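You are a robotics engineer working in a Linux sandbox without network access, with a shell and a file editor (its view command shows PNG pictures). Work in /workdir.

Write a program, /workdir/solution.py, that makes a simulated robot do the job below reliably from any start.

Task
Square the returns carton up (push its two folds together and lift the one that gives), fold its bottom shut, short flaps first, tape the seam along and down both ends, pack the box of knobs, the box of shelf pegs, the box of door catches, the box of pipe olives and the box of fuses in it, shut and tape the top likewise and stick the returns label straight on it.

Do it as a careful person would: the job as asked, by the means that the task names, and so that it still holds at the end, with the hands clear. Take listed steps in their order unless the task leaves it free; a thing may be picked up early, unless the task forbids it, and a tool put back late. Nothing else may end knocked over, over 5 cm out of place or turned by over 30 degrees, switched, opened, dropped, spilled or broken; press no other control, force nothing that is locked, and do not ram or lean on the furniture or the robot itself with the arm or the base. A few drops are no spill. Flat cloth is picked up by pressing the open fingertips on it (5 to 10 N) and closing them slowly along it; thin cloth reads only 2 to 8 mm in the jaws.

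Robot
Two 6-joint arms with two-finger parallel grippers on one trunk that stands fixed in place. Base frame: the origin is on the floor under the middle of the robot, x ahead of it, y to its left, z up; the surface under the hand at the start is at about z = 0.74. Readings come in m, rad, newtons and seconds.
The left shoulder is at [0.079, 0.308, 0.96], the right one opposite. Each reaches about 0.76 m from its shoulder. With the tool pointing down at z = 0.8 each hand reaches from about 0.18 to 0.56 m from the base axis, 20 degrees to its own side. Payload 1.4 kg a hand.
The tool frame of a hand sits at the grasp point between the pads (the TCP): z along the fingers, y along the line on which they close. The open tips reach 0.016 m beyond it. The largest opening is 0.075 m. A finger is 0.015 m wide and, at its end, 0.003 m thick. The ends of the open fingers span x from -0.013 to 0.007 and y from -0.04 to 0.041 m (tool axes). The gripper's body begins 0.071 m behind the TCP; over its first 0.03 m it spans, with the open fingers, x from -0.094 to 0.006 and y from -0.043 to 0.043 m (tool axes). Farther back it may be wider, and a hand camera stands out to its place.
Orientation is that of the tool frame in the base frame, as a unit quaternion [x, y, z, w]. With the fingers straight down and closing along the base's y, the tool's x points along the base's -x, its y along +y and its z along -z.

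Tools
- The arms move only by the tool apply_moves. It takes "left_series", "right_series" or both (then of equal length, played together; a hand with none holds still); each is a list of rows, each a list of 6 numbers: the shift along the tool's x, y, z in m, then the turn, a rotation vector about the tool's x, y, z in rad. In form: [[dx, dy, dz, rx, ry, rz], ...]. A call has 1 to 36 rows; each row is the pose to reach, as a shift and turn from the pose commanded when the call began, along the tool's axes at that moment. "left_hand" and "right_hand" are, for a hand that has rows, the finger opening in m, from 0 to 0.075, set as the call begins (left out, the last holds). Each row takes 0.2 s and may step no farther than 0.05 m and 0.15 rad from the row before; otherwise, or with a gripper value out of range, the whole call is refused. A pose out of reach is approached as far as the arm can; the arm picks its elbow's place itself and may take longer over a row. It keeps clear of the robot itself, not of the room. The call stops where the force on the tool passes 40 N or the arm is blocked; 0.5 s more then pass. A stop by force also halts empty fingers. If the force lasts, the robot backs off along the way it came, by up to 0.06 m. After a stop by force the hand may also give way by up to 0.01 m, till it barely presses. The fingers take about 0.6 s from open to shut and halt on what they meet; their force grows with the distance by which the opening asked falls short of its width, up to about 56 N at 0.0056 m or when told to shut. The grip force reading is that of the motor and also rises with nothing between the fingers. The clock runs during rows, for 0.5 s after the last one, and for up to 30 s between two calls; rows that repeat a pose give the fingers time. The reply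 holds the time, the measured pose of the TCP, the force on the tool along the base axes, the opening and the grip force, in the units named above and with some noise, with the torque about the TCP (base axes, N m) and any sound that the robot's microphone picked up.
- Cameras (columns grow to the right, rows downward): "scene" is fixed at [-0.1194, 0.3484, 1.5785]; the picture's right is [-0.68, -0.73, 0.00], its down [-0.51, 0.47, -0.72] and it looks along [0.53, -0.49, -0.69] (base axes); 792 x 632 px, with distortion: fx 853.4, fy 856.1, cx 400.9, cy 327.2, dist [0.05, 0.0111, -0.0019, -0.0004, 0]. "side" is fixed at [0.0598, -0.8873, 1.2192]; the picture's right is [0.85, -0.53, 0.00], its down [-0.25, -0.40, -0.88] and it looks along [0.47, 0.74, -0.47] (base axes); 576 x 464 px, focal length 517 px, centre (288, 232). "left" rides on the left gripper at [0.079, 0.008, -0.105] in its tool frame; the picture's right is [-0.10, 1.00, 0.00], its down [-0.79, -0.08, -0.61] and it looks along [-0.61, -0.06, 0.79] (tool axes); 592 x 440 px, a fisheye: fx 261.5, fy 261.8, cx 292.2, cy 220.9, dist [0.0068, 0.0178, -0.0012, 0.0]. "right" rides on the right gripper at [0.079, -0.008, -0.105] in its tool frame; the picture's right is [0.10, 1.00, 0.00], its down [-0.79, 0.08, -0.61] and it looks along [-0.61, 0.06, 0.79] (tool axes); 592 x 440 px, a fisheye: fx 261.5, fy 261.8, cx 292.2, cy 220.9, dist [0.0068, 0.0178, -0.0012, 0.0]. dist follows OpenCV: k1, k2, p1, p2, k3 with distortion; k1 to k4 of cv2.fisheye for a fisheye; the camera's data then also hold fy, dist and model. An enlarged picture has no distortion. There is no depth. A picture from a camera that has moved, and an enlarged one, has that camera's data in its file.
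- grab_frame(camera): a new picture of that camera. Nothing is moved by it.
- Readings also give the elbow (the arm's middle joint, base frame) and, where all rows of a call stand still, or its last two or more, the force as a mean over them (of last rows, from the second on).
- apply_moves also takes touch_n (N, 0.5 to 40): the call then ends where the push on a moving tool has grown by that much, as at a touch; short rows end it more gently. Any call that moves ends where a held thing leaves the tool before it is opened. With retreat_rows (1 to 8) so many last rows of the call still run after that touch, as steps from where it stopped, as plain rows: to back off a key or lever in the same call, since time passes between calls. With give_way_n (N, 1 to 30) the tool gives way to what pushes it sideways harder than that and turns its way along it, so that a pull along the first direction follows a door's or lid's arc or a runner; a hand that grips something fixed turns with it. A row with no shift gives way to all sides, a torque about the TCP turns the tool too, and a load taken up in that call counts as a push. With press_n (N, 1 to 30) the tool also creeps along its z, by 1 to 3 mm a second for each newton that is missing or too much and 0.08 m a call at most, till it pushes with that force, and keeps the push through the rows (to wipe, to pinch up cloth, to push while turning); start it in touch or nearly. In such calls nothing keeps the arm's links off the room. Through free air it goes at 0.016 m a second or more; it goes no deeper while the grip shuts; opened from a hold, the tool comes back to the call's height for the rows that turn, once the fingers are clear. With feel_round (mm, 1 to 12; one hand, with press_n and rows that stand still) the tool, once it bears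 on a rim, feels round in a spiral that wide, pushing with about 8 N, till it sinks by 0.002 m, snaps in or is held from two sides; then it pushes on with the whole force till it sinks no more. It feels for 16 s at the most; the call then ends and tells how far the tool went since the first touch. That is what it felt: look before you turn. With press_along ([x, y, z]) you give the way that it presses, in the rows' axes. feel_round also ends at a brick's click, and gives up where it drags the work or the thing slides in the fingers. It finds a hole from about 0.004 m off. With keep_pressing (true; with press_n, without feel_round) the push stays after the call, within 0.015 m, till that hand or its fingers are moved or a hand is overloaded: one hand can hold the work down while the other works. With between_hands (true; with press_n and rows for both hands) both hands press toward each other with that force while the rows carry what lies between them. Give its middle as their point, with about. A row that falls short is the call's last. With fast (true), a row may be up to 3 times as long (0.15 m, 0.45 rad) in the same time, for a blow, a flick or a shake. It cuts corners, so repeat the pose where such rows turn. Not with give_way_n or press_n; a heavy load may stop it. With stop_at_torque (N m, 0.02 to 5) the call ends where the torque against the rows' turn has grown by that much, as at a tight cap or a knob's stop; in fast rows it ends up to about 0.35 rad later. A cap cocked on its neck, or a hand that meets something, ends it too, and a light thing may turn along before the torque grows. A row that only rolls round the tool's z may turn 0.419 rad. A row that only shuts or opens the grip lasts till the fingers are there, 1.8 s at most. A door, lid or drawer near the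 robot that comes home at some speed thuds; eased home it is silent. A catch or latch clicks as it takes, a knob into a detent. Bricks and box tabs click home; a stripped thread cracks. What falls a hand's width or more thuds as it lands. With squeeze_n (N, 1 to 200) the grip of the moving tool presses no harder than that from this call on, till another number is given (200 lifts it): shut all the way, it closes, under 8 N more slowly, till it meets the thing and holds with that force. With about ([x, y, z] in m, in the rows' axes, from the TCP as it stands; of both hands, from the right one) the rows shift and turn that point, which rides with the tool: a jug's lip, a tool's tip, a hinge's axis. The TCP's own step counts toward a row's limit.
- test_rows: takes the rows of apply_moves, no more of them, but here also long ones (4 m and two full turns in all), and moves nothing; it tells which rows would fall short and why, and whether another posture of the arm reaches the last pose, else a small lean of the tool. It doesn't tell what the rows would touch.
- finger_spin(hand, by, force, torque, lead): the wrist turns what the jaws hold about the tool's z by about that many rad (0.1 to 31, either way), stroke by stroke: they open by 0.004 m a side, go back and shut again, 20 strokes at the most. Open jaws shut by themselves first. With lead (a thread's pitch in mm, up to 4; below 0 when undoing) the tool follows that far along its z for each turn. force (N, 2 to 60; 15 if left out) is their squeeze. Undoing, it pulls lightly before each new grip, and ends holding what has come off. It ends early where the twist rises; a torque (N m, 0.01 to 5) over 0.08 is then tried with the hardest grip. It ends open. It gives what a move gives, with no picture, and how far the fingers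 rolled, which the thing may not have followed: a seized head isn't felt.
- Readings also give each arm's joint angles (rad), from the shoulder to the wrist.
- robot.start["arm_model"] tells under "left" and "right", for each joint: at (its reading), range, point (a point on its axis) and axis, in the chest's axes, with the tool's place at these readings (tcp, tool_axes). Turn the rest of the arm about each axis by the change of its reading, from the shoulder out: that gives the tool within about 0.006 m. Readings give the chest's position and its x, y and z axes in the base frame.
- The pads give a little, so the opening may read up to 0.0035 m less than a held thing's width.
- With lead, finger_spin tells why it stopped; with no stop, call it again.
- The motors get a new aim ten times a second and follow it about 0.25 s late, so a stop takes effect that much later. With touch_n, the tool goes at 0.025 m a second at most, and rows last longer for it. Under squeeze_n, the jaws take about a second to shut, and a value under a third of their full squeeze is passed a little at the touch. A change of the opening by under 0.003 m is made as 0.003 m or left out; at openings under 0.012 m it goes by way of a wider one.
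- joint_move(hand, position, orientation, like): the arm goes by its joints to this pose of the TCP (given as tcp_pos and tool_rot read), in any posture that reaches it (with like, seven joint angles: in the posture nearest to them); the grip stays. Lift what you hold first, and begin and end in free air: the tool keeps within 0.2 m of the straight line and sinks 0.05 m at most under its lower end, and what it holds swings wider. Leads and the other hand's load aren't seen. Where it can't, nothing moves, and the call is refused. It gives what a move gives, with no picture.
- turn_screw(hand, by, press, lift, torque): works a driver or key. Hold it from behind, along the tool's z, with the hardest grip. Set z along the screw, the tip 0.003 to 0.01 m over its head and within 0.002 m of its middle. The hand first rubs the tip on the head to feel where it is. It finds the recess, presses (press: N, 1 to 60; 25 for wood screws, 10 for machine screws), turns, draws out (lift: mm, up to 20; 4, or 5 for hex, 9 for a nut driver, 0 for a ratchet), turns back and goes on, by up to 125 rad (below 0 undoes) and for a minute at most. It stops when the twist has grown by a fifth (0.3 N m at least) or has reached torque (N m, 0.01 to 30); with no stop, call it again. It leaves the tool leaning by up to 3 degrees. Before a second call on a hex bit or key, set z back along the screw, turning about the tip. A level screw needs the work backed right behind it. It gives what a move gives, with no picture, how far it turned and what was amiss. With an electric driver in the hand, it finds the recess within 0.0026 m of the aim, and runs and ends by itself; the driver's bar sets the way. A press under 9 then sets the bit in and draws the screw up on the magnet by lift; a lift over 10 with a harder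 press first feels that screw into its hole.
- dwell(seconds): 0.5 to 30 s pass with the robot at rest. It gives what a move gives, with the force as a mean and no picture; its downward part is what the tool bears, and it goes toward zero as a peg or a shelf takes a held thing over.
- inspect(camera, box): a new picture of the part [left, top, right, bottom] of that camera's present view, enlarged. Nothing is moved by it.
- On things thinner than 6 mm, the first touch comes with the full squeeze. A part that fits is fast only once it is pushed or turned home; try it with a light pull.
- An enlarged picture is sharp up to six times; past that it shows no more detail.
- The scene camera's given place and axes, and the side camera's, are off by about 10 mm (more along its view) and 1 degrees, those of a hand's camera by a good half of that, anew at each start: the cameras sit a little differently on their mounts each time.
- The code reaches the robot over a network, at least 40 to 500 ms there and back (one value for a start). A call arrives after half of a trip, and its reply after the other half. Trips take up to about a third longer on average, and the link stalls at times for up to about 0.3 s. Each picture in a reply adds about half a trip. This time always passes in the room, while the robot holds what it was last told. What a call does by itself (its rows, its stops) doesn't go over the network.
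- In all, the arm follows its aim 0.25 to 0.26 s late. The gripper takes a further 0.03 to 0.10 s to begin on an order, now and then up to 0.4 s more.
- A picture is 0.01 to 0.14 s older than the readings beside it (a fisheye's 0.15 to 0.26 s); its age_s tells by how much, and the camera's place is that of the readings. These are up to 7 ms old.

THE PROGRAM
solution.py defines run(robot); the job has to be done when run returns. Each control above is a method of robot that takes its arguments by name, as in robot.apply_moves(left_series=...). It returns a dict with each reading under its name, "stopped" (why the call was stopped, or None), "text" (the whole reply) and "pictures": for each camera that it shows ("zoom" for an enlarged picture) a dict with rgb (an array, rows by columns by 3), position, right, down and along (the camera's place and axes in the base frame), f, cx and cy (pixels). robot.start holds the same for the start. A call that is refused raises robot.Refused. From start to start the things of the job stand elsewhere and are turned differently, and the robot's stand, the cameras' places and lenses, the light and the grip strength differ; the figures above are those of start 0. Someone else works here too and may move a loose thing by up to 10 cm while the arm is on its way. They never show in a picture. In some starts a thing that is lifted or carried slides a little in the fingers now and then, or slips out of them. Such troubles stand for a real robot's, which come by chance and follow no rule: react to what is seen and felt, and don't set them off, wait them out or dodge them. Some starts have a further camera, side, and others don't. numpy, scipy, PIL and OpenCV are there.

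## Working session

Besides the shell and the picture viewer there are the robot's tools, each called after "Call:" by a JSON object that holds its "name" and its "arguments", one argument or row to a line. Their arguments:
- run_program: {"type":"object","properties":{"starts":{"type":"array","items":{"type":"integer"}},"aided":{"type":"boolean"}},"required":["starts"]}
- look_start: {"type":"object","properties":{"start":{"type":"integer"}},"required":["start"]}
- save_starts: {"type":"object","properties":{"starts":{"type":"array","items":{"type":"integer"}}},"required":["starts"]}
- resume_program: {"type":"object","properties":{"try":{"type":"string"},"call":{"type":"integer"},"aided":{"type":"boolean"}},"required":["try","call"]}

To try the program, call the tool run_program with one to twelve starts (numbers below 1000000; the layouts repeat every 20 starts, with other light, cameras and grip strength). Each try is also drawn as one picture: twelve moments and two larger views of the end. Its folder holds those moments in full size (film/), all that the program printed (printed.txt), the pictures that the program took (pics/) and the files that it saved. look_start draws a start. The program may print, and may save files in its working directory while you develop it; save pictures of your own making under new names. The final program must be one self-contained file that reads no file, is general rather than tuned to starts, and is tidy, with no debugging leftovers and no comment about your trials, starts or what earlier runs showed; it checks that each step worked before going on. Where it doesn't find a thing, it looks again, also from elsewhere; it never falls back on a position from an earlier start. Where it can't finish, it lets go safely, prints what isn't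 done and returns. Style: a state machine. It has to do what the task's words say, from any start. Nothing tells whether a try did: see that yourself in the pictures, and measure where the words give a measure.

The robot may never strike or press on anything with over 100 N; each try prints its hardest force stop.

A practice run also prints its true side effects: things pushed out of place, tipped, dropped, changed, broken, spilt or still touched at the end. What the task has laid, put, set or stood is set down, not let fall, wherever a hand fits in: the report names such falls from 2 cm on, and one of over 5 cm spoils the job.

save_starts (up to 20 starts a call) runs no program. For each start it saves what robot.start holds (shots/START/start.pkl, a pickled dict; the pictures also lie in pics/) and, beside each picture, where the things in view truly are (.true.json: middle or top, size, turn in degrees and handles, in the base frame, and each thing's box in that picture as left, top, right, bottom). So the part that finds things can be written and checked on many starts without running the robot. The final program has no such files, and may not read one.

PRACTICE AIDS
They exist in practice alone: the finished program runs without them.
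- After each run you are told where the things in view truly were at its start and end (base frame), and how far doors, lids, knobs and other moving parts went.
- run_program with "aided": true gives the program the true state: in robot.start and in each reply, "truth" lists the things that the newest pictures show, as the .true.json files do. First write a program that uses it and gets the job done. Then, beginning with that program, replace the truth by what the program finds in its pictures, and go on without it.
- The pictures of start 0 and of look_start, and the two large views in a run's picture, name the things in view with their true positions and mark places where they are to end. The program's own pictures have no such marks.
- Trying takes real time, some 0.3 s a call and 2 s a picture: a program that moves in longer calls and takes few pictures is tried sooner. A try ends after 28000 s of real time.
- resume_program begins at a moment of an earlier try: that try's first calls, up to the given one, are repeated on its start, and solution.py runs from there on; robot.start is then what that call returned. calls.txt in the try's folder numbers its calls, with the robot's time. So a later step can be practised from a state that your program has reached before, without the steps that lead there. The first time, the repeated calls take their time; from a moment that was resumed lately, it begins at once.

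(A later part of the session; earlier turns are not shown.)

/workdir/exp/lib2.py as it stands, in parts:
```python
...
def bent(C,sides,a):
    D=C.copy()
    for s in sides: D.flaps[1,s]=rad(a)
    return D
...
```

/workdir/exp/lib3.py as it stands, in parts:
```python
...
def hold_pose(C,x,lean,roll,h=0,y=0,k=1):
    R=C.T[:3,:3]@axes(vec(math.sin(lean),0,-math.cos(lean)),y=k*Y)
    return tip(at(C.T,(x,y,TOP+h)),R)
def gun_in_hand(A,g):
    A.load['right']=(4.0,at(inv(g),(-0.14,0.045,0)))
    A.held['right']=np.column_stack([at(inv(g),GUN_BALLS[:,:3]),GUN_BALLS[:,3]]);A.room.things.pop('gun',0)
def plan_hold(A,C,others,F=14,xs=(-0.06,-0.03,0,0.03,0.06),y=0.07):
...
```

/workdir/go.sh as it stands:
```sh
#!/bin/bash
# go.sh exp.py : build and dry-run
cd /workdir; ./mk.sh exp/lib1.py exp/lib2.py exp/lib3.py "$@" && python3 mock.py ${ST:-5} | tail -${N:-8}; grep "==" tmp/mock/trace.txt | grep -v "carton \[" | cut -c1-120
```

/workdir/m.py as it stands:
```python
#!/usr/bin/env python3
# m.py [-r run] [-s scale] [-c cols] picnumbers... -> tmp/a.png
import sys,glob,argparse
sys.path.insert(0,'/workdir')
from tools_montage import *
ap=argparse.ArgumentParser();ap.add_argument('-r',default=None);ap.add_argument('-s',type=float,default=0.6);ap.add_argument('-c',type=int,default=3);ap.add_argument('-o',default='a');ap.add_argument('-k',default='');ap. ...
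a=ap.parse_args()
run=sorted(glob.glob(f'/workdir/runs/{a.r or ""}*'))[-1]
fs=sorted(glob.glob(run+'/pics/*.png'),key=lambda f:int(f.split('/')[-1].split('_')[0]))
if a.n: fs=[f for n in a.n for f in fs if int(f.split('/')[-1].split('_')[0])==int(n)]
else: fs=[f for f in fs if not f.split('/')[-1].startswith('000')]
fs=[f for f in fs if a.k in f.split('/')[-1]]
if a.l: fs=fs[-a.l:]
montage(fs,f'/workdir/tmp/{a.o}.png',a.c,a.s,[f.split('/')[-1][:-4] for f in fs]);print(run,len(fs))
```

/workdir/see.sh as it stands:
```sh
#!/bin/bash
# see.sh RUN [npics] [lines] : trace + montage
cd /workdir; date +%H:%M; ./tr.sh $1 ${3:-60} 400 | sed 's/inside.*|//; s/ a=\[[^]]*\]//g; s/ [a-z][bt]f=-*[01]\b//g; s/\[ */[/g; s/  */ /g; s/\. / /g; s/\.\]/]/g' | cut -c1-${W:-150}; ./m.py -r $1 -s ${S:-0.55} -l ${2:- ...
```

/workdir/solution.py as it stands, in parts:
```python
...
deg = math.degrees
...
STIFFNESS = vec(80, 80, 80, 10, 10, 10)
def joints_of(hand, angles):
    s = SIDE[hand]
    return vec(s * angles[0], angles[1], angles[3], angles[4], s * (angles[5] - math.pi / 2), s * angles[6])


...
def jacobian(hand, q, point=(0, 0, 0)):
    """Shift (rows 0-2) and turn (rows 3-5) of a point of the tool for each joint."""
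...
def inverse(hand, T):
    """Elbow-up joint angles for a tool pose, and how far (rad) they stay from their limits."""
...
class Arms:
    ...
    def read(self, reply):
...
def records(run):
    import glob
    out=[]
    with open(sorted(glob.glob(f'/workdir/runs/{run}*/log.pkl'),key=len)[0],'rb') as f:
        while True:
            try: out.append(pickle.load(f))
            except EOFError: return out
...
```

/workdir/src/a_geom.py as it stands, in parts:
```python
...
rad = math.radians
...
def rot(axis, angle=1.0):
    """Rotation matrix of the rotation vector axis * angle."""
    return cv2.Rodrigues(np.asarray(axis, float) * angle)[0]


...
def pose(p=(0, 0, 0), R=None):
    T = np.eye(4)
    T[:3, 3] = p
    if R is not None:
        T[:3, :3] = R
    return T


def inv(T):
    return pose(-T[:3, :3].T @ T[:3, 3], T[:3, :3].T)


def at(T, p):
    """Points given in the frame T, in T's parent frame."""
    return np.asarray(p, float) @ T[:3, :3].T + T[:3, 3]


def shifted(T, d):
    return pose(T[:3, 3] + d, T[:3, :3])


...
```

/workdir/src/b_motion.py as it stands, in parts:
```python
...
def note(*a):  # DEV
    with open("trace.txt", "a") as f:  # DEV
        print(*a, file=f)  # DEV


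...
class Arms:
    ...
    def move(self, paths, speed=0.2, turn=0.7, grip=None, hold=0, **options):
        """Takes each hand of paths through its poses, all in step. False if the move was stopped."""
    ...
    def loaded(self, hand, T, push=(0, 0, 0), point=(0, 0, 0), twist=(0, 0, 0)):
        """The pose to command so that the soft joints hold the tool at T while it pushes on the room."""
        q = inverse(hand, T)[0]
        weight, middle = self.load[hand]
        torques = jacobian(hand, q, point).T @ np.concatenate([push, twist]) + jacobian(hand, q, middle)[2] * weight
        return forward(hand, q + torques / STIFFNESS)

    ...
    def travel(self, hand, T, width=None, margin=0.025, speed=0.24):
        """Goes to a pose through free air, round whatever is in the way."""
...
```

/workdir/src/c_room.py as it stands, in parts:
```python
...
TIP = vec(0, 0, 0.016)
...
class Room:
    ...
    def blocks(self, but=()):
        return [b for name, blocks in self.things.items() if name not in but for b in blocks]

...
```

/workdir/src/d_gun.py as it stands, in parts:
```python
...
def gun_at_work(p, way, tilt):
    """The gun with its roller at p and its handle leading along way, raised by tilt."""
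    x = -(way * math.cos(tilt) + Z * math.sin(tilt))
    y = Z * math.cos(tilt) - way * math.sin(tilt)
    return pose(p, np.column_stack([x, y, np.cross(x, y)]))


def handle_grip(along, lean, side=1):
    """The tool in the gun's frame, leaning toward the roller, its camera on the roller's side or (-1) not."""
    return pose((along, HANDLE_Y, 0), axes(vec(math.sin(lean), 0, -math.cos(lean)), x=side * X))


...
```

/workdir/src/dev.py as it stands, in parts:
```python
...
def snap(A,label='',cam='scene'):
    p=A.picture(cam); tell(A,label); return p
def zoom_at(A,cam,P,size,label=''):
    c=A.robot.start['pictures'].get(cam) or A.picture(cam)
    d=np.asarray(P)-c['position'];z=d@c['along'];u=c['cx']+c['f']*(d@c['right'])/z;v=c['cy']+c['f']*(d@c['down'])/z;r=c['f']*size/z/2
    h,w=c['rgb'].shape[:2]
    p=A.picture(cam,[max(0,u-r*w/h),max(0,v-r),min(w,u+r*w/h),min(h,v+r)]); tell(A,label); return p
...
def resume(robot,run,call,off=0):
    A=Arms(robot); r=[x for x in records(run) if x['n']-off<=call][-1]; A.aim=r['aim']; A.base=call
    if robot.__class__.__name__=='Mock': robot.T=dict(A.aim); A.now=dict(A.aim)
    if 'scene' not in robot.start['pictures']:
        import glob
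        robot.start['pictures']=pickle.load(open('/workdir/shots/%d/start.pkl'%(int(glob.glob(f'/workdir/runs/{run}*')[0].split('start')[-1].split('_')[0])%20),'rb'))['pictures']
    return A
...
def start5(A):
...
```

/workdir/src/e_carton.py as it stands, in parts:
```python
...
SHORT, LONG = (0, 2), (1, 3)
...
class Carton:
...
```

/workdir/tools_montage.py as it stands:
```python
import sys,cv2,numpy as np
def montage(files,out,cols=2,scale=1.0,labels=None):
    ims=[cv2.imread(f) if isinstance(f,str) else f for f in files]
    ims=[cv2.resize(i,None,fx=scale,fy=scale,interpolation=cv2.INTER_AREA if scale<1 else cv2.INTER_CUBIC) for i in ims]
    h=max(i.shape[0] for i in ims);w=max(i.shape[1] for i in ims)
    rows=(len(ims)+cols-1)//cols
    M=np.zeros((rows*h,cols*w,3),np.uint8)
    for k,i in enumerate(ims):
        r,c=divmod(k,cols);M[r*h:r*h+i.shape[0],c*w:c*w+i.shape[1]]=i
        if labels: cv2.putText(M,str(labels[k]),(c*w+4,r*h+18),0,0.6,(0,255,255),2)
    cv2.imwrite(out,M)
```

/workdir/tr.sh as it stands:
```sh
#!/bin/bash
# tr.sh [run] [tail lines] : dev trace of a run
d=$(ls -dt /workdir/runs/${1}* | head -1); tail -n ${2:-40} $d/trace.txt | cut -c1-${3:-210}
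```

Call:
{"name": "resume_program", "arguments": {
  "try": "032_start5",
  "call": 145,
  "aided": true
}}

```text
start 5: the program ran to its end; ended at 305 s after 12 calls; force stops 0; side effects: rt carton back bottom is still touched; rt carton front bottom is still touched; rt gun is still touched; picture: runs/034_start5/film.png
truly, at the start (base frame, m): returns carton middle [0.425, -0.195, 0.742], turned -90.0 degrees; box of knobs middle [0.269, 0.078, 0.758], turned -95.0 degrees; returns carton inside top [0.38, -0.195, 0.828], turned -90.0 degrees; box of shelf pegs middle [0.381, 0.075, 0.755], turned -163.0 degrees; box of door catches middle [0.388, 0.18, 0.757], turned 10.0 degrees; box of pipe olives middle [0.635, -0.014, 0.756], turned 130.0 degrees; box of fuses middle [0.55, -0.007, 0.754], turned 2.0 degrees; returns label middle [0.53, 0.105, 0.815], turned -90.0 degrees; returns carton left bottom flap middle [0.335, -0.16, 0.749], turned to 0.0 degrees (shut 90.0, open 0.0); returns carton front bottom flap middle [0.331, -0.195, 0.742], turned to 0.0 degrees (shut 90.0, open 0.0); returns carton left wall middle [0.425, -0.16, 0.749], turned to 2.0 degrees (shut 90.0, open 0.0); returns carton back bottom flap middle [0.331, -0.365, 0.752], turned to 0.0 degrees (shut 90.0, open 0.0); returns carton right bottom flap middle [0.335, -0.4, 0.745], turned to -0.0 degrees (shut 90.0, open 0.0); returns carton back wall middle [0.425, -0.365, 0.752], turned to 178.0 degrees (shut 90.0, open 0.0); returns carton left top flap middle [0.515, -0.16, 0.749], turned to 0.0 degrees (shut 90.0, open 0.0); returns carton front top flap middle [0.519, -0.195, 0.742], turned to 0.0 degrees (shut 90.0, open 0.0)
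truly, at the end (base frame, m): returns carton middle [0.339, -0.233, 0.876], turned -52.0 degrees; box of knobs middle [0.269, 0.078, 0.758], turned -95.0 degrees; returns carton inside top [0.408, -0.18, 0.921], turned -52.0 degrees; box of shelf pegs middle [0.381, 0.075, 0.755], turned -163.0 degrees; box of door catches middle [0.388, 0.18, 0.757], turned 10.0 degrees; box of pipe olives middle [0.635, -0.014, 0.756], turned 130.0 degrees; box of fuses middle [0.55, -0.007, 0.754], turned 2.0 degrees; returns label middle [0.53, 0.105, 0.815], turned -90.0 degrees; returns carton left bottom flap middle [0.36, -0.121, 0.923], turned to 90.0 degrees (shut 90.0, open 0.0); returns carton front bottom flap middle [0.373, -0.206, 0.927], turned to 90.3 degrees (shut 90.0, open 0.0); red tape gun middle [0.482, -0.309, 1.063], turned -83.0 degrees; returns carton back bottom flap middle [0.446, -0.157, 0.927], turned to 90.2 degrees (shut 90.0, open 0.0); returns carton left wall middle [0.335, -0.086, 0.876], turned to 88.0 degrees (shut 90.0, open 0.0); returns carton back wall middle [0.48, -0.131, 0.876], turned to 92.0 degrees (shut 90.0, open 0.0); returns carton right bottom flap middle [0.459, -0.244, 0.916], turned to 100.0 degrees (shut 90.0, open 0.0); returns carton left top flap middle [0.335, -0.086, 0.786], turned to 0.0 degrees (shut 90.0, open 0.0)
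truly, parts that move: returns carton left bottom flap turns from 90 (shut) to 0 (open) degrees: 0 at the start, 0 to 90 on the way, 90 at the end; returns carton front bottom flap turns from 90 (shut) to 0 (open) degrees: 0 at the start, 0 to 90.3 on the way, 90.3 at the end; returns carton left wall turns from 90 (shut) to 0 (open) degrees: 2 at the start, 2 to 88 on the way, 88 at the end; returns carton back bottom flap turns from 90 (shut) to 0 (open) degrees: 0 at the start, 0 to 90.2 on the way, 90.2 at the end; returns carton right bottom flap turns from 90 (shut) to 0 (open) degrees: -0 at the start, -0 to 100 on the way, 100 at the end; returns carton back wall turns from 90 (shut) to 0 (open) degrees: 178 at the start, 92 to 178 on the way, 92 at the end; returns carton left top flap turns from 90 (shut) to 0 (open) degrees: 0 at the start, 0 to 0 on the way, 0 at the end; returns carton front top flap turns from 90 (shut) to 0 (open) degrees: 0 at the start, -4.2 to 1.6 on the way, -4 at the end
```

```bash
cd /workdir; W=200 ./see.sh 034 7 44 | grep -v "== "; ./m.py -r 034 -k zoom -s 0.7 -c 4 
```

```text
13:12
 [146] t=291.9 l p=[0.371 -0.151 0.946] e=[25 -51 86] F=[-1 0 17] w=31.6
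 [147] t=293.7 r p=[0.531 -0.338 1.093] e=[21 -31 -19] F=[2 -4 -3] w=21.8
roller [134 -0 36]
 [148] t=294.8 r p=[0.53 -0.338 1.097] e=[20 -31 -22] F=[2 -4 -5] w=21.8
roller [133 -1 40]
 [149] t=296.0 r p=[0.53 -0.338 1.104] e=[20 -31 -21] F=[1 -3 -4] w=21.8
roller [133 -1 46]
 [150] t=297.2 r p=[0.528 -0.335 1.112] e=[19 -28 -19] F=[1 -2 -5] w=21.8 | heard: rip
roller [128 -0 55]
roller [128 -0 55]
 [152] t=299.0 r p=[0.517 -0.323 1.111] e=[10 -16 -7] F=[1 -2 -3] w=21.8
roller [136 -6 47]
 [154] t=301.6 r p=[0.492 -0.3 1.099] e=[13 -22 -12] F=[3 -4 -2] w=21.8
roller [136 -23 31]
 [156] t=304.3 r p=[0.473 -0.277 1.104] e=[22 -32 -4] F=[5 -6 -2] w=21.8
roller [135 -27 37]
/workdir/runs/034_start5 4
```

View /workdir/tmp/a.png

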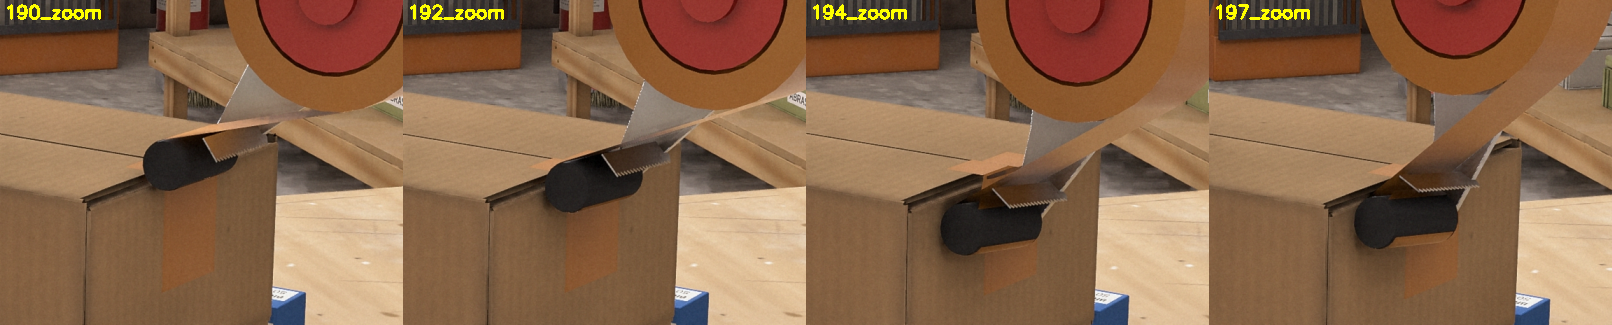

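```bash
cd /workdir; cat > exp/e24.py <<'EOF'
def run(robot):
    A=resume(robot,'034',150); G0=start5(A)
    C=Carton(pose((0.407,-0.181,0.876),rot(Z,rad(-52))),rad(88));C=bent(bent(C,SHORT,90),LONG,90)
    A.room.things['carton']=C.blocks()
    g=shifted(handle_grip(-0.19,rad(22)),-0.002*Z);RP=inv(g)[:3,3];d=-C.T[:3,0];gun_in_hand(A,g)
    def L(h=0,F=0): return A.loaded('left',hold_pose(C,-0.03,rad(35),0,h),-F*Z,TIP)
    def N(x,z,t): return gun_at_work(at(C.T,(x,0,z)),d,rad(t))@g
    def P(x,z,t,Fx=0,Fz=0): return A.loaded('right',N(x,z,t),d*Fx-Z*Fz,RP)
    def where(): p=at(inv(C.T)@A.now['right'],RP);note('roller',(p*1000).round());return p
    def show(l,x,cam='side',s=0.2):
        zoom_at(A,cam,at(C.T,(x,0,0.05)),s,l);where()
    for z in (0.062,0.066,0.07,0.074):
        A.move({'right':P(0.124,z,100,3)},speed=0.03)
        if where()[0]<0.117: break
    show('edge',0.12)
    A.move({'right':P(0.105,0.06,95,2,4)},speed=0.03);show('on',0.12)
    A.move({'right':P(0.075,0.06,85,2,8)},speed=0.03);show('on',0.1)
    H=plan_hold(A,C,[N(*k) for k in((0.07,0.06,85),(0.0,0.06,55),(-0.12,0.06,35),(-0.135,0,30),(-0.135,0,70))])
    A.move({'left':[L(0,0),L(0.05)]},speed=0.1);show('left off',0.1)
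    A.travel('left',shifted(H,0.035*Z),0,margin=0.012);A.move({'left':[H,A.loaded('left',H,-14*Z,TIP)]},speed=0.08)
    A.move({'right':[P(0.03,0.06,70,2,7),P(-0.02,0.06,55,2,7)]},speed=0.05);show('mid',0.02,s=0.3)
    A.move({'right':[P(-0.06,0.06,45,2,6),P(-0.105,0.06,35,2,6)]},speed=0.05);show('end',-0.08,'scene',0.3)
EOF
./go.sh exp/e24.py
```

```text
sim time 21.200000000000003 calls 14
== side hold -0.06 [-100.   50.  -60.] 0.022879428741639687
```

Call:
{"name": "resume_program", "arguments": {
  "try": "034_start5",
  "call": 150,
  "aided": true
}}

```text
start 5: the program ran to its end; ended at 322 s after 14 calls; force stops 0; side effects: rt carton back bottom is still touched; rt gun is still touched; picture: runs/035_start5/film.png
truly, at the start (base frame, m): returns carton middle [0.425, -0.195, 0.742], turned -90.0 degrees; box of knobs middle [0.269, 0.078, 0.758], turned -95.0 degrees; returns carton inside top [0.38, -0.195, 0.828], turned -90.0 degrees; box of shelf pegs middle [0.381, 0.075, 0.755], turned -163.0 degrees; box of door catches middle [0.388, 0.18, 0.757], turned 10.0 degrees; box of pipe olives middle [0.635, -0.014, 0.756], turned 130.0 degrees; box of fuses middle [0.55, -0.007, 0.754], turned 2.0 degrees; returns label middle [0.53, 0.105, 0.815], turned -90.0 degrees; returns carton left bottom flap middle [0.335, -0.16, 0.749], turned to 0.0 degrees (shut 90.0, open 0.0); returns carton front bottom flap middle [0.331, -0.195, 0.742], turned to 0.0 degrees (shut 90.0, open 0.0); returns carton left wall middle [0.425, -0.16, 0.749], turned to 2.0 degrees (shut 90.0, open 0.0); returns carton back bottom flap middle [0.331, -0.365, 0.752], turned to 0.0 degrees (shut 90.0, open 0.0); returns carton right bottom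 flap middle [0.335, -0.4, 0.745], turned to -0.0 degrees (shut 90.0, open 0.0); returns carton back wall middle [0.425, -0.365, 0.752], turned to 178.0 degrees (shut 90.0, open 0.0); returns carton left top flap middle [0.515, -0.16, 0.749], turned to 0.0 degrees (shut 90.0, open 0.0); returns carton front top flap middle [0.519, -0.195, 0.742], turned to 0.0 degrees (shut 90.0, open 0.0)
truly, at the end (base frame, m): returns carton middle [0.337, -0.235, 0.876], turned -52.0 degrees; box of knobs middle [0.269, 0.078, 0.758], turned -95.0 degrees; returns carton inside top [0.405, -0.182, 0.921], turned -52.0 degrees; box of shelf pegs middle [0.381, 0.075, 0.755], turned -163.0 degrees; box of door catches middle [0.388, 0.18, 0.757], turned 10.0 degrees; box of pipe olives middle [0.635, -0.014, 0.756], turned 130.0 degrees; box of fuses middle [0.55, -0.007, 0.754], turned 2.0 degrees; returns label middle [0.53, 0.105, 0.815], turned -90.0 degrees; red tape gun middle [0.289, -0.025, 1.059], turned -52.0 degrees; returns carton back bottom flap middle [0.443, -0.159, 0.927], turned to 90.3 degrees (shut 90.0, open 0.0); returns carton left bottom flap middle [0.358, -0.122, 0.923], turned to 90.1 degrees (shut 90.0, open 0.0); returns carton back wall middle [0.477, -0.133, 0.876], turned to 92.0 degrees (shut 90.0, open 0.0); returns carton left wall middle [0.332, -0.088, 0.876], turned to 88.0 degrees (shut 90.0, open 0.0); returns carton front bottom flap middle [0.371, -0.208, 0.927], turned to 90.3 degrees (shut 90.0, open 0.0); returns carton right bottom flap middle [0.457, -0.246, 0.916], turned to 100.0 degrees (shut 90.0, open 0.0); returns carton left top flap middle [0.332, -0.088, 0.786], turned to 0.0 degrees (shut 90.0, open 0.0)
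truly, parts that move: returns carton left bottom flap turns from 90 (shut) to 0 (open) degrees: 0 at the start, 0 to 90.1 on the way, 90.1 at the end; returns carton front bottom flap turns from 90 (shut) to 0 (open) degrees: 0 at the start, 0 to 90.3 on the way, 90.3 at the end; returns carton left wall turns from 90 (shut) to 0 (open) degrees: 2 at the start, 2 to 88 on the way, 88 at the end; returns carton back bottom flap turns from 90 (shut) to 0 (open) degrees: 0 at the start, 0 to 90.3 on the way, 90.3 at the end; returns carton right bottom flap turns from 90 (shut) to 0 (open) degrees: -0 at the start, -0 to 100 on the way, 100 at the end; returns carton back wall turns from 90 (shut) to 0 (open) degrees: 178 at the start, 92 to 178 on the way, 92 at the end; returns carton left top flap turns from 90 (shut) to 0 (open) degrees: 0 at the start, 0 to 0 on the way, 0 at the end; returns carton front top flap turns from 90 (shut) to 0 (open) degrees: 0 at the start, -4.2 to 1.6 on the way, -2 at the end
```

```bash
cd /workdir; W=200 ./see.sh 035 7 44 | cut -c1-130; ./m.py -r 035 -k zoom -s 0.6 -c 3 
```

```text
13:16
 [151] t=298.2 r p=[0.519 -0.32 1.113] e=[8 -13 -23] F=[1 -1 -3] w=21.8
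roller [95 -2 63]
== edge [152] carton [0.339, -0.233, 0.876] yaw -52.0 tilt 90 lbf=90 fbf=90 bbf=90 lw=88 bw=92 rbf=100 rw=88 ftf=-4
roller [95 -2 63]
 [153] t=300.4 r p=[0.493 -0.291 1.115] e=[-2 -0 -5] F=[3 -2 3] w=21.8
== on [154] carton [0.339, -0.233, 0.876] yaw -52.0 tilt 90 lbf=90 fbf=90 bbf=90 lw=88 bw=92 rbf=100 rw=88 ftf=-4
roller [69 -7 60]
 [155] t=303.9 r p=[0.457 -0.243 1.127] e=[9 0 30] F=[1 -1 7] w=21.8
== on [156] carton [0.339, -0.233, 0.876] yaw -52.0 tilt 90 lbf=90 fbf=90 bbf=90 lw=88 bw=92 rbf=100 rw=88 ftf=-4
roller [46 -3 61]
== side hold -0.06 [-100 50 -60] 0.022879428741639687
 [157] t=307.4 l p=[0.38 -0.152 0.998] e=[-3 -1 5] F=[-4 6 -3] w=30.8
== left off [158] carton [0.339, -0.234, 0.876] yaw -52.0 tilt 90 lbf=90 fbf=90 bbf=90 lw=88 rbf=100 bw=92 rw=88 ftf=-3
roller [46 -3 61]
 [159] t=309.7 l p=[0.428 -0.08 0.983] e=[1 -1 8] F=[0 -0 1] w=0.0
 [160] t=312.2 l p=[0.427 -0.079 0.943] e=[7 -31 79] F=[-1 0 15] w=0.0
 [161] t=317.0 r p=[0.344 -0.093 1.118] e=[8 -5 28] F=[1 -0 3] w=21.8 | heard: snap, rip, rip, rip
== mid [162] carton [0.337, -0.235, 0.876] yaw -52.0 tilt 90 bbf=90 lbf=90 bw=92 lw=88 fbf=90 rbf=100 btf=4 rw=88 ftf=-2
roller [-38 10 62]
 [163] t=321.5 r p=[0.259 0.016 1.072] e=[6 -14 1] F=[0 -1 2] w=21.8 | heard: rip, rip
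== end [164] carton [0.337, -0.235, 0.876] yaw -52.0 tilt 90 bbf=90 lbf=90 bw=92 lw=88 fbf=90 rbf=100
roller [-118 7 52]
/workdir/runs/035_start5 6
```

View /workdir/tmp/a.png

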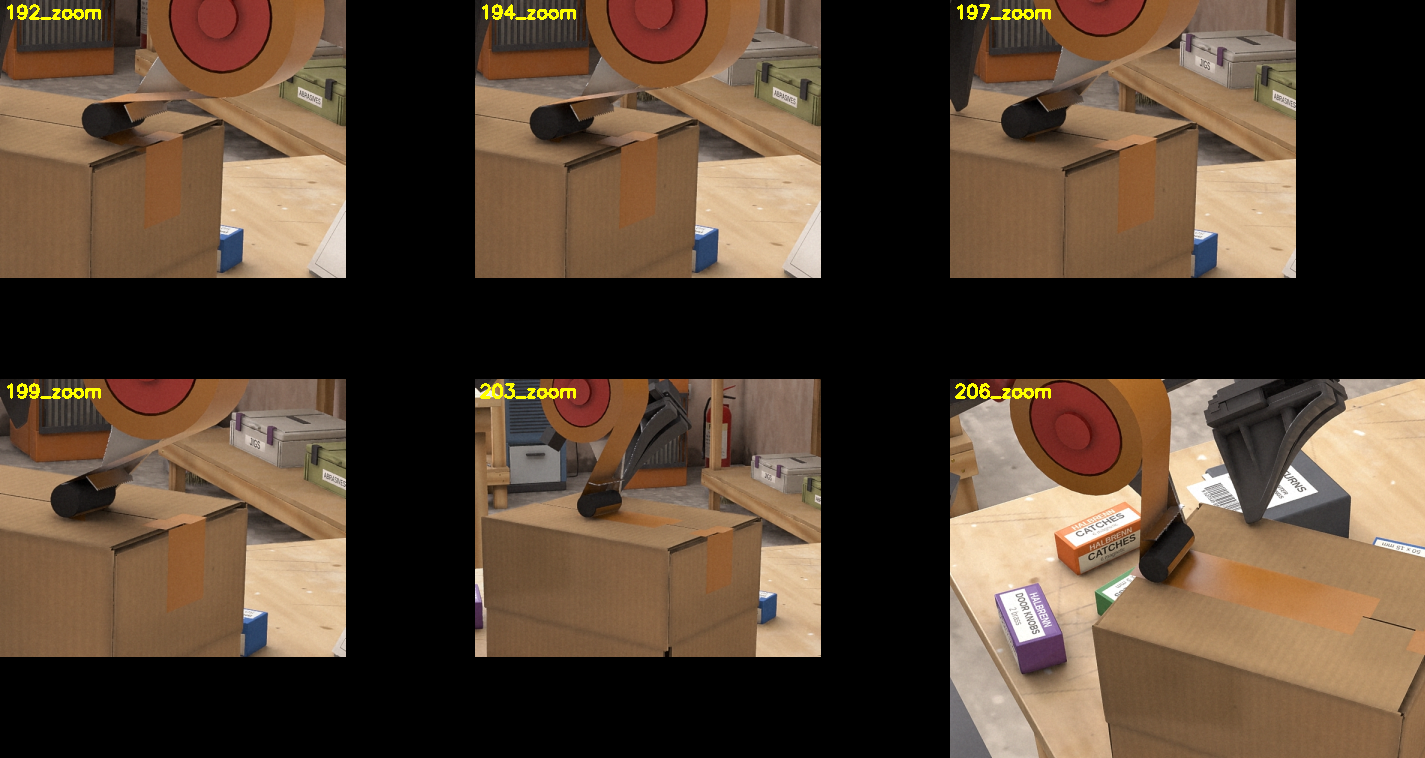

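```bash
cd /workdir
cat > exp/e25.py <<'EOF'
def run(robot):
    A=resume(robot,'035',160); G0=start5(A)
    C=Carton(pose((0.406,-0.182,0.876),rot(Z,rad(-52))),rad(88));C=bent(bent(C,SHORT,90),LONG,90)
    A.room.things['carton']=C.blocks()
    g=shifted(handle_grip(-0.19,rad(22)),-0.002*Z);RP=inv(g)[:3,3];d=-C.T[:3,0];gun_in_hand(A,g)
    def N(x,z,t,y=0): return gun_at_work(at(C.T,(x,y,z)),d,rad(t))@g
    def P(x,z,t,Fx=0,Fz=0,y=0): return A.loaded('right',N(x,z,t,y),d*Fx-Z*Fz,RP)
    def where(): p=at(inv(C.T)@A.now['right'],RP);note('roller',(p*1000).round());return p
    def show(l,x,cam='side',s=0.2):
        zoom_at(A,cam,at(C.T,(x,0,0.05)),s,l);where()
    A.move({'right':P(0.09,0.06,85,0,7)},speed=0.03);show('back',0.09)
    for x,t,y,F in((0.07,85,0,7),(0.05,80,0,7),(0.03,75,-0.006,7),(0.01,70,-0.012,7),(-0.01,65,-0.016,7),(-0.03,60,-0.016,5)):
        A.move({'right':P(x,0.06,t,1,F,y)},speed=0.03);where()
    show('mid',0.04,'scene',0.25)
    for x,t,y,F in((-0.05,55,0,4),(-0.07,45,0.005,3),(-0.09,35,0,2)):
        A.move({'right':P(x,0.06,t,1,F,y)},speed=0.03);where()
    show('end',-0.04,'scene',0.3)
EOF
./go.sh exp/e25.py
```

```text
sim time 21.0 calls 13
```

Call:
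{"name": "resume_program", "arguments": {
  "try": "035_start5",
  "call": 160,
  "aided": true
}}

```text
start 5: the program ran to its end; ended at 335 s after 13 calls; force stops 0; side effects: rt carton back bottom is still touched; rt gun is still touched; picture: runs/036_start5/film.png
truly, at the start (base frame, m): returns carton middle [0.425, -0.195, 0.742], turned -90.0 degrees; box of knobs middle [0.269, 0.078, 0.758], turned -95.0 degrees; returns carton inside top [0.38, -0.195, 0.828], turned -90.0 degrees; box of shelf pegs middle [0.381, 0.075, 0.755], turned -163.0 degrees; box of door catches middle [0.388, 0.18, 0.757], turned 10.0 degrees; box of pipe olives middle [0.635, -0.014, 0.756], turned 130.0 degrees; box of fuses middle [0.55, -0.007, 0.754], turned 2.0 degrees; returns label middle [0.53, 0.105, 0.815], turned -90.0 degrees; returns carton left bottom flap middle [0.335, -0.16, 0.749], turned to 0.0 degrees (shut 90.0, open 0.0); returns carton front bottom flap middle [0.331, -0.195, 0.742], turned to 0.0 degrees (shut 90.0, open 0.0); returns carton left wall middle [0.425, -0.16, 0.749], turned to 2.0 degrees (shut 90.0, open 0.0); returns carton back bottom flap middle [0.331, -0.365, 0.752], turned to 0.0 degrees (shut 90.0, open 0.0); returns carton right bottom flap middle [0.335, -0.4, 0.745], turned to -0.0 degrees (shut 90.0, open 0.0); returns carton back wall middle [0.425, -0.365, 0.752], turned to 178.0 degrees (shut 90.0, open 0.0); returns carton left top flap middle [0.515, -0.16, 0.749], turned to 0.0 degrees (shut 90.0, open 0.0); returns carton front top flap middle [0.519, -0.195, 0.742], turned to 0.0 degrees (shut 90.0, open 0.0)
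truly, at the end (base frame, m): returns carton middle [0.336, -0.235, 0.876], turned -52.0 degrees; box of knobs middle [0.269, 0.078, 0.758], turned -95.0 degrees; returns carton inside top [0.405, -0.182, 0.921], turned -52.0 degrees; box of shelf pegs middle [0.381, 0.075, 0.755], turned -163.0 degrees; box of door catches middle [0.388, 0.18, 0.757], turned 10.0 degrees; box of pipe olives middle [0.635, -0.014, 0.756], turned 130.0 degrees; box of fuses middle [0.55, -0.007, 0.754], turned 2.0 degrees; returns label middle [0.53, 0.105, 0.815], turned -90.0 degrees; red tape gun middle [0.297, -0.036, 1.06], turned -53.0 degrees; returns carton back bottom flap middle [0.443, -0.16, 0.927], turned to 90.3 degrees (shut 90.0, open 0.0); returns carton left bottom flap middle [0.357, -0.123, 0.923], turned to 90.0 degrees (shut 90.0, open 0.0); returns carton back wall middle [0.477, -0.133, 0.876], turned to 92.0 degrees (shut 90.0, open 0.0); returns carton left wall middle [0.332, -0.088, 0.876], turned to 88.0 degrees (shut 90.0, open 0.0); returns carton front bottom flap middle [0.371, -0.209, 0.927], turned to 90.3 degrees (shut 90.0, open 0.0); returns carton right bottom flap middle [0.456, -0.246, 0.916], turned to 100.0 degrees (shut 90.0, open 0.0); returns carton left top flap middle [0.332, -0.088, 0.786], turned to 0.0 degrees (shut 90.0, open 0.0)
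truly, parts that move: returns carton left bottom flap turns from 90 (shut) to 0 (open) degrees: 0 at the start, 0 to 90.1 on the way, 90 at the end; returns carton front bottom flap turns from 90 (shut) to 0 (open) degrees: 0 at the start, 0 to 90.3 on the way, 90.3 at the end; returns carton left wall turns from 90 (shut) to 0 (open) degrees: 2 at the start, 2 to 88 on the way, 88 at the end; returns carton back bottom flap turns from 90 (shut) to 0 (open) degrees: 0 at the start, 0 to 90.3 on the way, 90.3 at the end; returns carton right bottom flap turns from 90 (shut) to 0 (open) degrees: -0 at the start, -0 to 100 on the way, 100 at the end; returns carton back wall turns from 90 (shut) to 0 (open) degrees: 178 at the start, 92 to 178 on the way, 92 at the end; returns carton left top flap turns from 90 (shut) to 0 (open) degrees: 0 at the start, 0 to 0 on the way, 0 at the end; returns carton front top flap turns from 90 (shut) to 0 (open) degrees: 0 at the start, 0 to 0 on the way, 0 at the end
```

```bash
cd /workdir; W=200 ./see.sh 036 7 44 | grep -v == | cut -c1-130; ./m.py -r 036 -k zoom -s 0.7 -c 3 
```

```text
13:20
 [161] t=314.2 r p=[0.464 -0.254 1.127] e=[-6 14 16] F=[-1 -1 4] w=21.8 | heard: snap, rip
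roller [62 -2 61]
 [163] t=316.4 r p=[0.458 -0.245 1.129] e=[6 1 22] F=[2 -2 5] w=21.8 | heard: rip
roller [57 0 62]
 [164] t=318.5 r p=[0.439 -0.219 1.132] e=[12 -2 28] F=[1 -1 6] w=21.8
roller [46 3 63]
 [165] t=320.7 r p=[0.412 -0.192 1.133] e=[13 -1 32] F=[0 -2 5] w=21.8 | heard: rip
roller [24 0 65]
 [166] t=322.9 r p=[0.386 -0.166 1.132] e=[14 1 34] F=[1 -0 4] w=21.8
roller [4 -4 65]
 [167] t=324.8 r p=[0.359 -0.141 1.128] e=[12 -1 32] F=[1 -0 2] w=21.8
roller [-16 -10 65]
 [168] t=327.0 r p=[0.335 -0.112 1.122] e=[4 -3 13] F=[1 0 2] w=21.8
roller [-39 -11 63]
roller [-39 -11 63]
 [170] t=329.5 r p=[0.325 -0.076 1.115] e=[1 -6 2] F=[-0 -0 1] w=21.8 | heard: snap, rip
roller [-57 3 61]
 [171] t=332.0 r p=[0.299 -0.031 1.097] e=[-0 -4 -5] F=[0 -0 -1] w=21.8
roller [-81 10 58]
 [172] t=334.5 r p=[0.267 0.004 1.075] e=[-0 -1 -8] F=[-0 1 -0] w=21.8
roller [-104 7 55]
roller [-104 7 55]
/workdir/runs/036_start5 3
```

View /workdir/tmp/a.png

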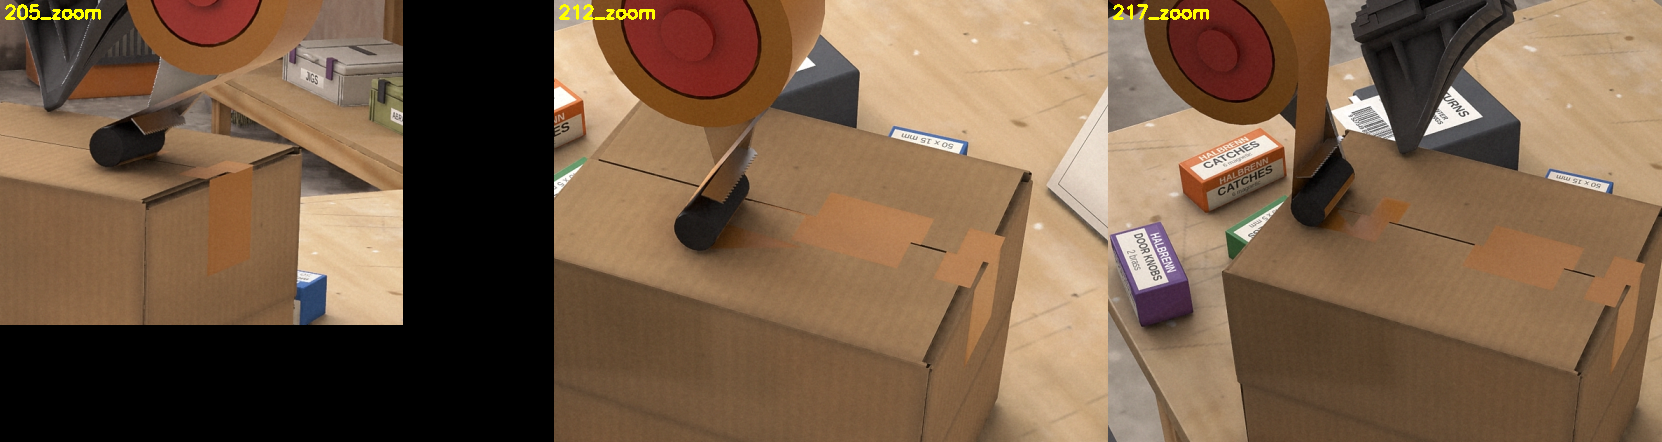

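```bash
cd /workdir; cat > tmp/t1.py <<'EOF'
import sys;sys.path.insert(0,'/workdir')
exec(open('/workdir/solution.py').read())
T=pose((0.406,-0.182,0.876),rot(Z,rad(-52)))
g=shifted(handle_grip(-0.19,rad(22)),-0.002*Z);RP=inv(g)[:3,3]
for run in sys.argv[1:]:
  for r in records(run):
    if 'right' not in r['rows'][-1] or r['n']<142: continue
    y=r['reply'];N=pose(y['right_tcp_pos'],Rotation.from_quat(y['right_tool_rot']).as_matrix())
    G=inv(T)@N@inv(g);e3=G[:3,2]
    q=joints_of('right',y['right_joint angles']);qa=inverse('right',r['aim']['right'])[0]
    tau=(qa-q)*STIFFNESS-jacobian('right',q,at(inv(g),(-0.14,0.045,0)))[2]*4
    J=jacobian('right',q,RP)
    w=np.array([1,1,1,6,6,6.]);F=np.linalg.lstsq(J[:3].T*w[:,None],tau*w,rcond=None)[0]
    print(run,r['n'],(G[:3,3]*1000).round(),'tilt %.1f skew %.1f tau %.0f'%(deg(e3[2]),deg(e3[0]),deg(math.atan2(-G[2,0],G[0,0]))),'F',(T[:3,:3].T@F).round(1),y.get('heard',''))
EOF
python3 tmp/t1.py 032 033 034 035 036
```

```text
032 142 [131.  -8.  -7.] tilt 0.0 skew 0.0 tau 112 F [-4.5  0.2  0.1] 
032 145 [129.  -9.  31.] tilt 0.2 skew 0.1 tau 112 F [-4.4 -0.4  0.7] rip
032 148 [127. -10.  53.] tilt 0.4 skew -0.3 tau 112 F [-3.7  0.3 -0. ] 
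032 151 [135. -19.  39.] tilt 3.2 skew -3.8 tau 91 F [-2.5 -1.   0.7] 
033 148 [106. -13.  58.] tilt 1.6 skew -0.8 tau 100 F [-0.2  1.1 -8. ] 
033 150 [ 89. -10.  60.] tilt 0.9 skew -1.2 tau 90 F [-0.4 -0.  -8.9] 
033 156 [ -7. -12.  61.] tilt 1.1 skew -0.6 tau 55 F [ 0.1  0.3 -7.4] snap
033 158 [-116.   -8.   53.] tilt 1.1 skew 0.5 tau 37 F [-0.7  0.5 -2.4] 
033 160 [-107.  -19.   42.] tilt 0.8 skew -2.1 tau 21 F [ 5.  -0.9 -7.9] 
034 147 [133.   0.  36.] tilt 0.3 skew -0.8 tau 100 F [-3.5 -0.3  0.6] 
034 148 [132.  -0.  40.] tilt 0.4 skew -0.7 tau 100 F [-3.5 -1.   1.4] 
034 149 [132.  -1.  46.] tilt 0.4 skew -0.8 tau 100 F [-3.5 -0.6  1. ] 
034 150 [127.   0.  55.] tilt 0.3 skew -0.7 tau 101 F [-3.4 -0.5  0.5] rip
034 152 [135.  -5.  47.] tilt 1.5 skew -1.9 tau 93 F [-2.  -0.4 -2.1] 
034 154 [136. -22.  31.] tilt 4.8 skew -3.8 tau 83 F [-3.  -0.8  0.3] 
034 156 [135. -26.  37.] tilt 5.0 skew -5.5 tau 74 F [-5.5 -0.7  0.7] 
035 151 [94. -1. 63.] tilt 0.8 skew 0.4 tau 106 F [-1.  -0.9  0.5] 
035 153 [69. -6. 60.] tilt 1.2 skew 1.3 tau 101 F [-0.1  0.4 -4.3] 
035 155 [45. -2. 61.] tilt 0.5 skew 1.3 tau 90 F [-0.5  0.6 -9.7] 
035 161 [-38.  11.  62.] tilt -1.8 skew 1.5 tau 59 F [ 0.6  1.4 -8.3] snap, rip, rip, rip
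035 163 [-118.    9.   52.] tilt -1.2 skew 0.9 tau 38 F [-1.5 -0.7 -5. ] rip, rip
036 161 [62. -2. 61.] tilt 0.2 skew 1.4 tau 89 F [ 1.4  0.4 -8.3] snap, rip
036 163 [57.  0. 62.] tilt -0.1 skew 0.5 tau 87 F [-0.2  0.5 -8.2] rip
036 164 [46.  3. 63.] tilt -0.6 skew 0.3 tau 81 F [-0.4  0.2 -7.9] 
036 165 [24.  0. 65.] tilt -1.2 skew 0.5 tau 76 F [-0.2 -0.4 -7.5] rip
036 166 [ 4. -4. 65.] tilt -1.1 skew 0.4 tau 71 F [-0.2 -0.2 -7.4] 
036 167 [-16. -10.  65.] tilt -1.0 skew 0.5 tau 66 F [-0.1  0.3 -7.7] 
036 168 [-39. -11.  63.] tilt -0.9 skew 0.6 tau 62 F [ 0.7  1.4 -6.6] 
036 170 [-57.   3.  61.] tilt -0.9 skew 0.2 tau 57 F [ 0.7  1.5 -5.4] snap, rip
036 171 [-81.  10.  58.] tilt -0.8 skew 0.9 tau 47 F [ 1.   1.4 -3.5] 
036 172 [-104.    7.   55.] tilt -0.9 skew 0.9 tau 38 F [ 0.9  1.4 -1.3] 
```

```bash
cd /workdir; cat devlib.py | head -60; python3 - <<'EOF'
from PIL import Image
im=Image.open('/workdir/runs/036_start5/pics/212_zoom.png').convert('RGB');print(im.size)
im.resize((im.width*3//2,im.height*3//2),Image.LANCZOS).save('/workdir/tmp/a.png')
EOF
cat runs/036_start5/pics/212_zoom.json
```

```text
import numpy as np, cv2, pickle, json, glob, os
from tools_montage import montage
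def load_pic(path):
    c=json.load(open(path[:-4]+'.json')); c={k:(np.array(v) if isinstance(v,list) else v) for k,v in c.items()}
    c['rgb']=cv2.imread(path)[:,:,::-1].copy(); return c
def start(i): return pickle.load(open(f'/workdir/shots/{i}/start.pkl','rb'))
def truth(i):
    T={}
    for f in glob.glob(f'/workdir/shots/{i}/pics/*.true.json'):
        for t in json.load(open(f))['things']: T[t['name']]=t
    return T
def project(c,P):
    P=np.asarray(P,float); d=P-c['position']
    x=d@c['right'];y=d@c['down'];z=d@c['along']
    m=c.get('model');k=c.get('dist')
    if m=='fisheye':
        r=np.hypot(x,y)+1e-12;t=np.arctan2(r,z);t2=t*t
        td=t*(1+t2*(k[0]+t2*(k[1]+t2*(k[2]+t2*k[3]))));a=x/r*td;b=y/r*td
    else:
        z=np.maximum(z,1e-3);a=x/z;b=y/z
        if m=='radial':
            r2=a*a+b*b;s=1+r2*(k[0]+r2*(k[1]+r2*k[4]))
            a,b=a*s+2*k[2]*a*b+k[3]*(r2+2*a*a),b*s+k[2]*(r2+2*b*b)+2*k[3]*a*b
    return np.stack([c['cx']+c['f']*a,c['cy']+c.get('fy',c['f'])*b],-1)
def ortho(c,z,x0,x1,y0,y1,res=0.001):
    xs=np.arange(x1,x0,-res);ys=np.arange(y1,y0,-res)
    X,Y=np.meshgrid(xs,ys,indexing='ij')
    uv=project(c,np.stack([X,Y,np.full_like(X,z)],-1)).astype(np.float32)
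    return cv2.remap(c['rgb'],uv[...,0],uv[...,1],cv2.INTER_CUBIC)
def grid(im,x1,y1,res,step=0.1):
    im=im.copy();h,w=im.shape[:2]
    for k in range(-200,200):
        v=k*step;r=int(round((x1-v)/res));cc=int(round((y1-v)/res))
        if 0<=r<h: im[r,::3]=(0,255,255);cv2.putText(im,f'{v:.2f}',(0,r),0,0.35,(0,255,255))
        if 0<=cc<w: im[::3,cc]=(0,255,255);cv2.putText(im,f'{v:.2f}',(cc,10),0,0.35,(0,255,255))
    return im
(792, 632)
{"position": [0.0581, -0.769, 1.4818], "right": [0.8775, -0.4797, 0.0], "down": [-0.3319, -0.6071, -0.722], "along": [0.3463, 0.6335, -0.6919], "f": 2192.6, "cx": 242.3, "cy": 465.8, "age_s": 0.077}
```

View /workdir/tmp/a.png

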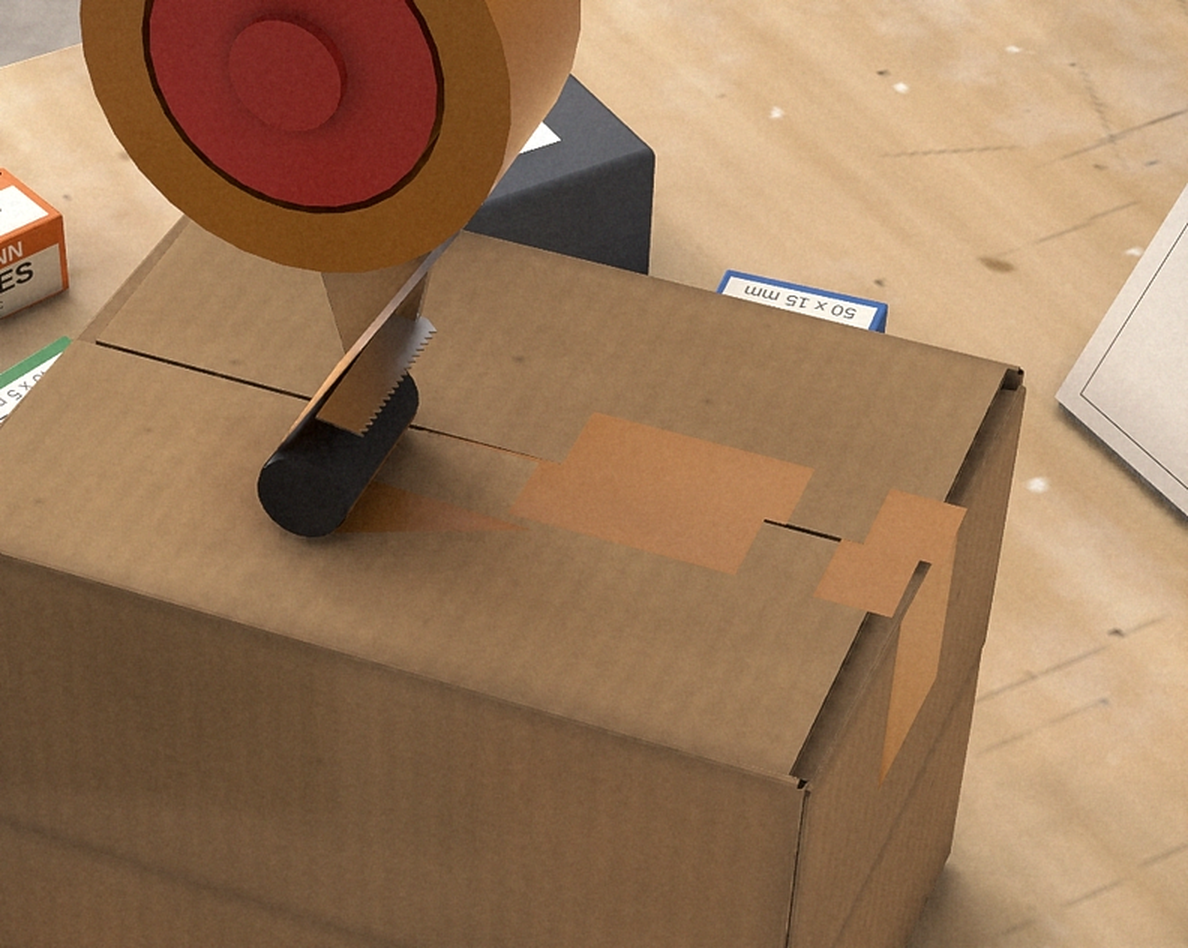

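```bash
cd /workdir
cat > exp/e26.py <<'EOF'
def run(robot):
    A=resume(robot,'035',163); G0=start5(A)
    C=Carton(pose((0.405,-0.182,0.876),rot(Z,rad(-52))),rad(88));C=bent(bent(C,SHORT,90),LONG,90)
    A.room.things['carton']=C.blocks()
    g=shifted(handle_grip(-0.19,rad(22)),-0.002*Z);RP=inv(g)[:3,3];d=-C.T[:3,0];gun_in_hand(A,g)
    def N(x,z,t,y=0.008): return gun_at_work(at(C.T,(x,y,z)),d,rad(t))@g
    def P(x,z,t,Fx=0,Fz=0): return A.loaded('right',N(x,z,t),d*Fx-Z*Fz,RP)
    def where(): p=at(inv(C.T)@A.now['right'],RP);note('roller',(p*1000).round());return p
    def show(l):
        snap(A,l,'scene');snap(A,l,'left');where()
    A.move({'right':[P(-0.118,0.06,35),P(-0.16,0.06,32),P(-0.16,0.028,30)]},speed=0.05);where()
    A.move({'right':P(-0.142,0.028,30,-5)},speed=0.04);show('wall')
    for z in (0.01,-0.01,-0.025):
        A.move({'right':P(-0.142,z,30,-5)},speed=0.03);where()
    show('down')
    for t in (40,50,60,70):
        A.move({'right':P(-0.142,-0.025,t,-4)},speed=0.03,turn=0.3);where()
    show('tilt')
    A.move({'right':P(-0.18,-0.025,60)},speed=0.05);where()
    A.move({'right':P(-0.19,0.06,60)},speed=0.05);show('off')
    A.move({'right':P(-0.17,0.13,70)},speed=0.05);show('off')
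EOF
./go.sh exp/e26.py
```

```text
sim time 24.8 calls 22
```

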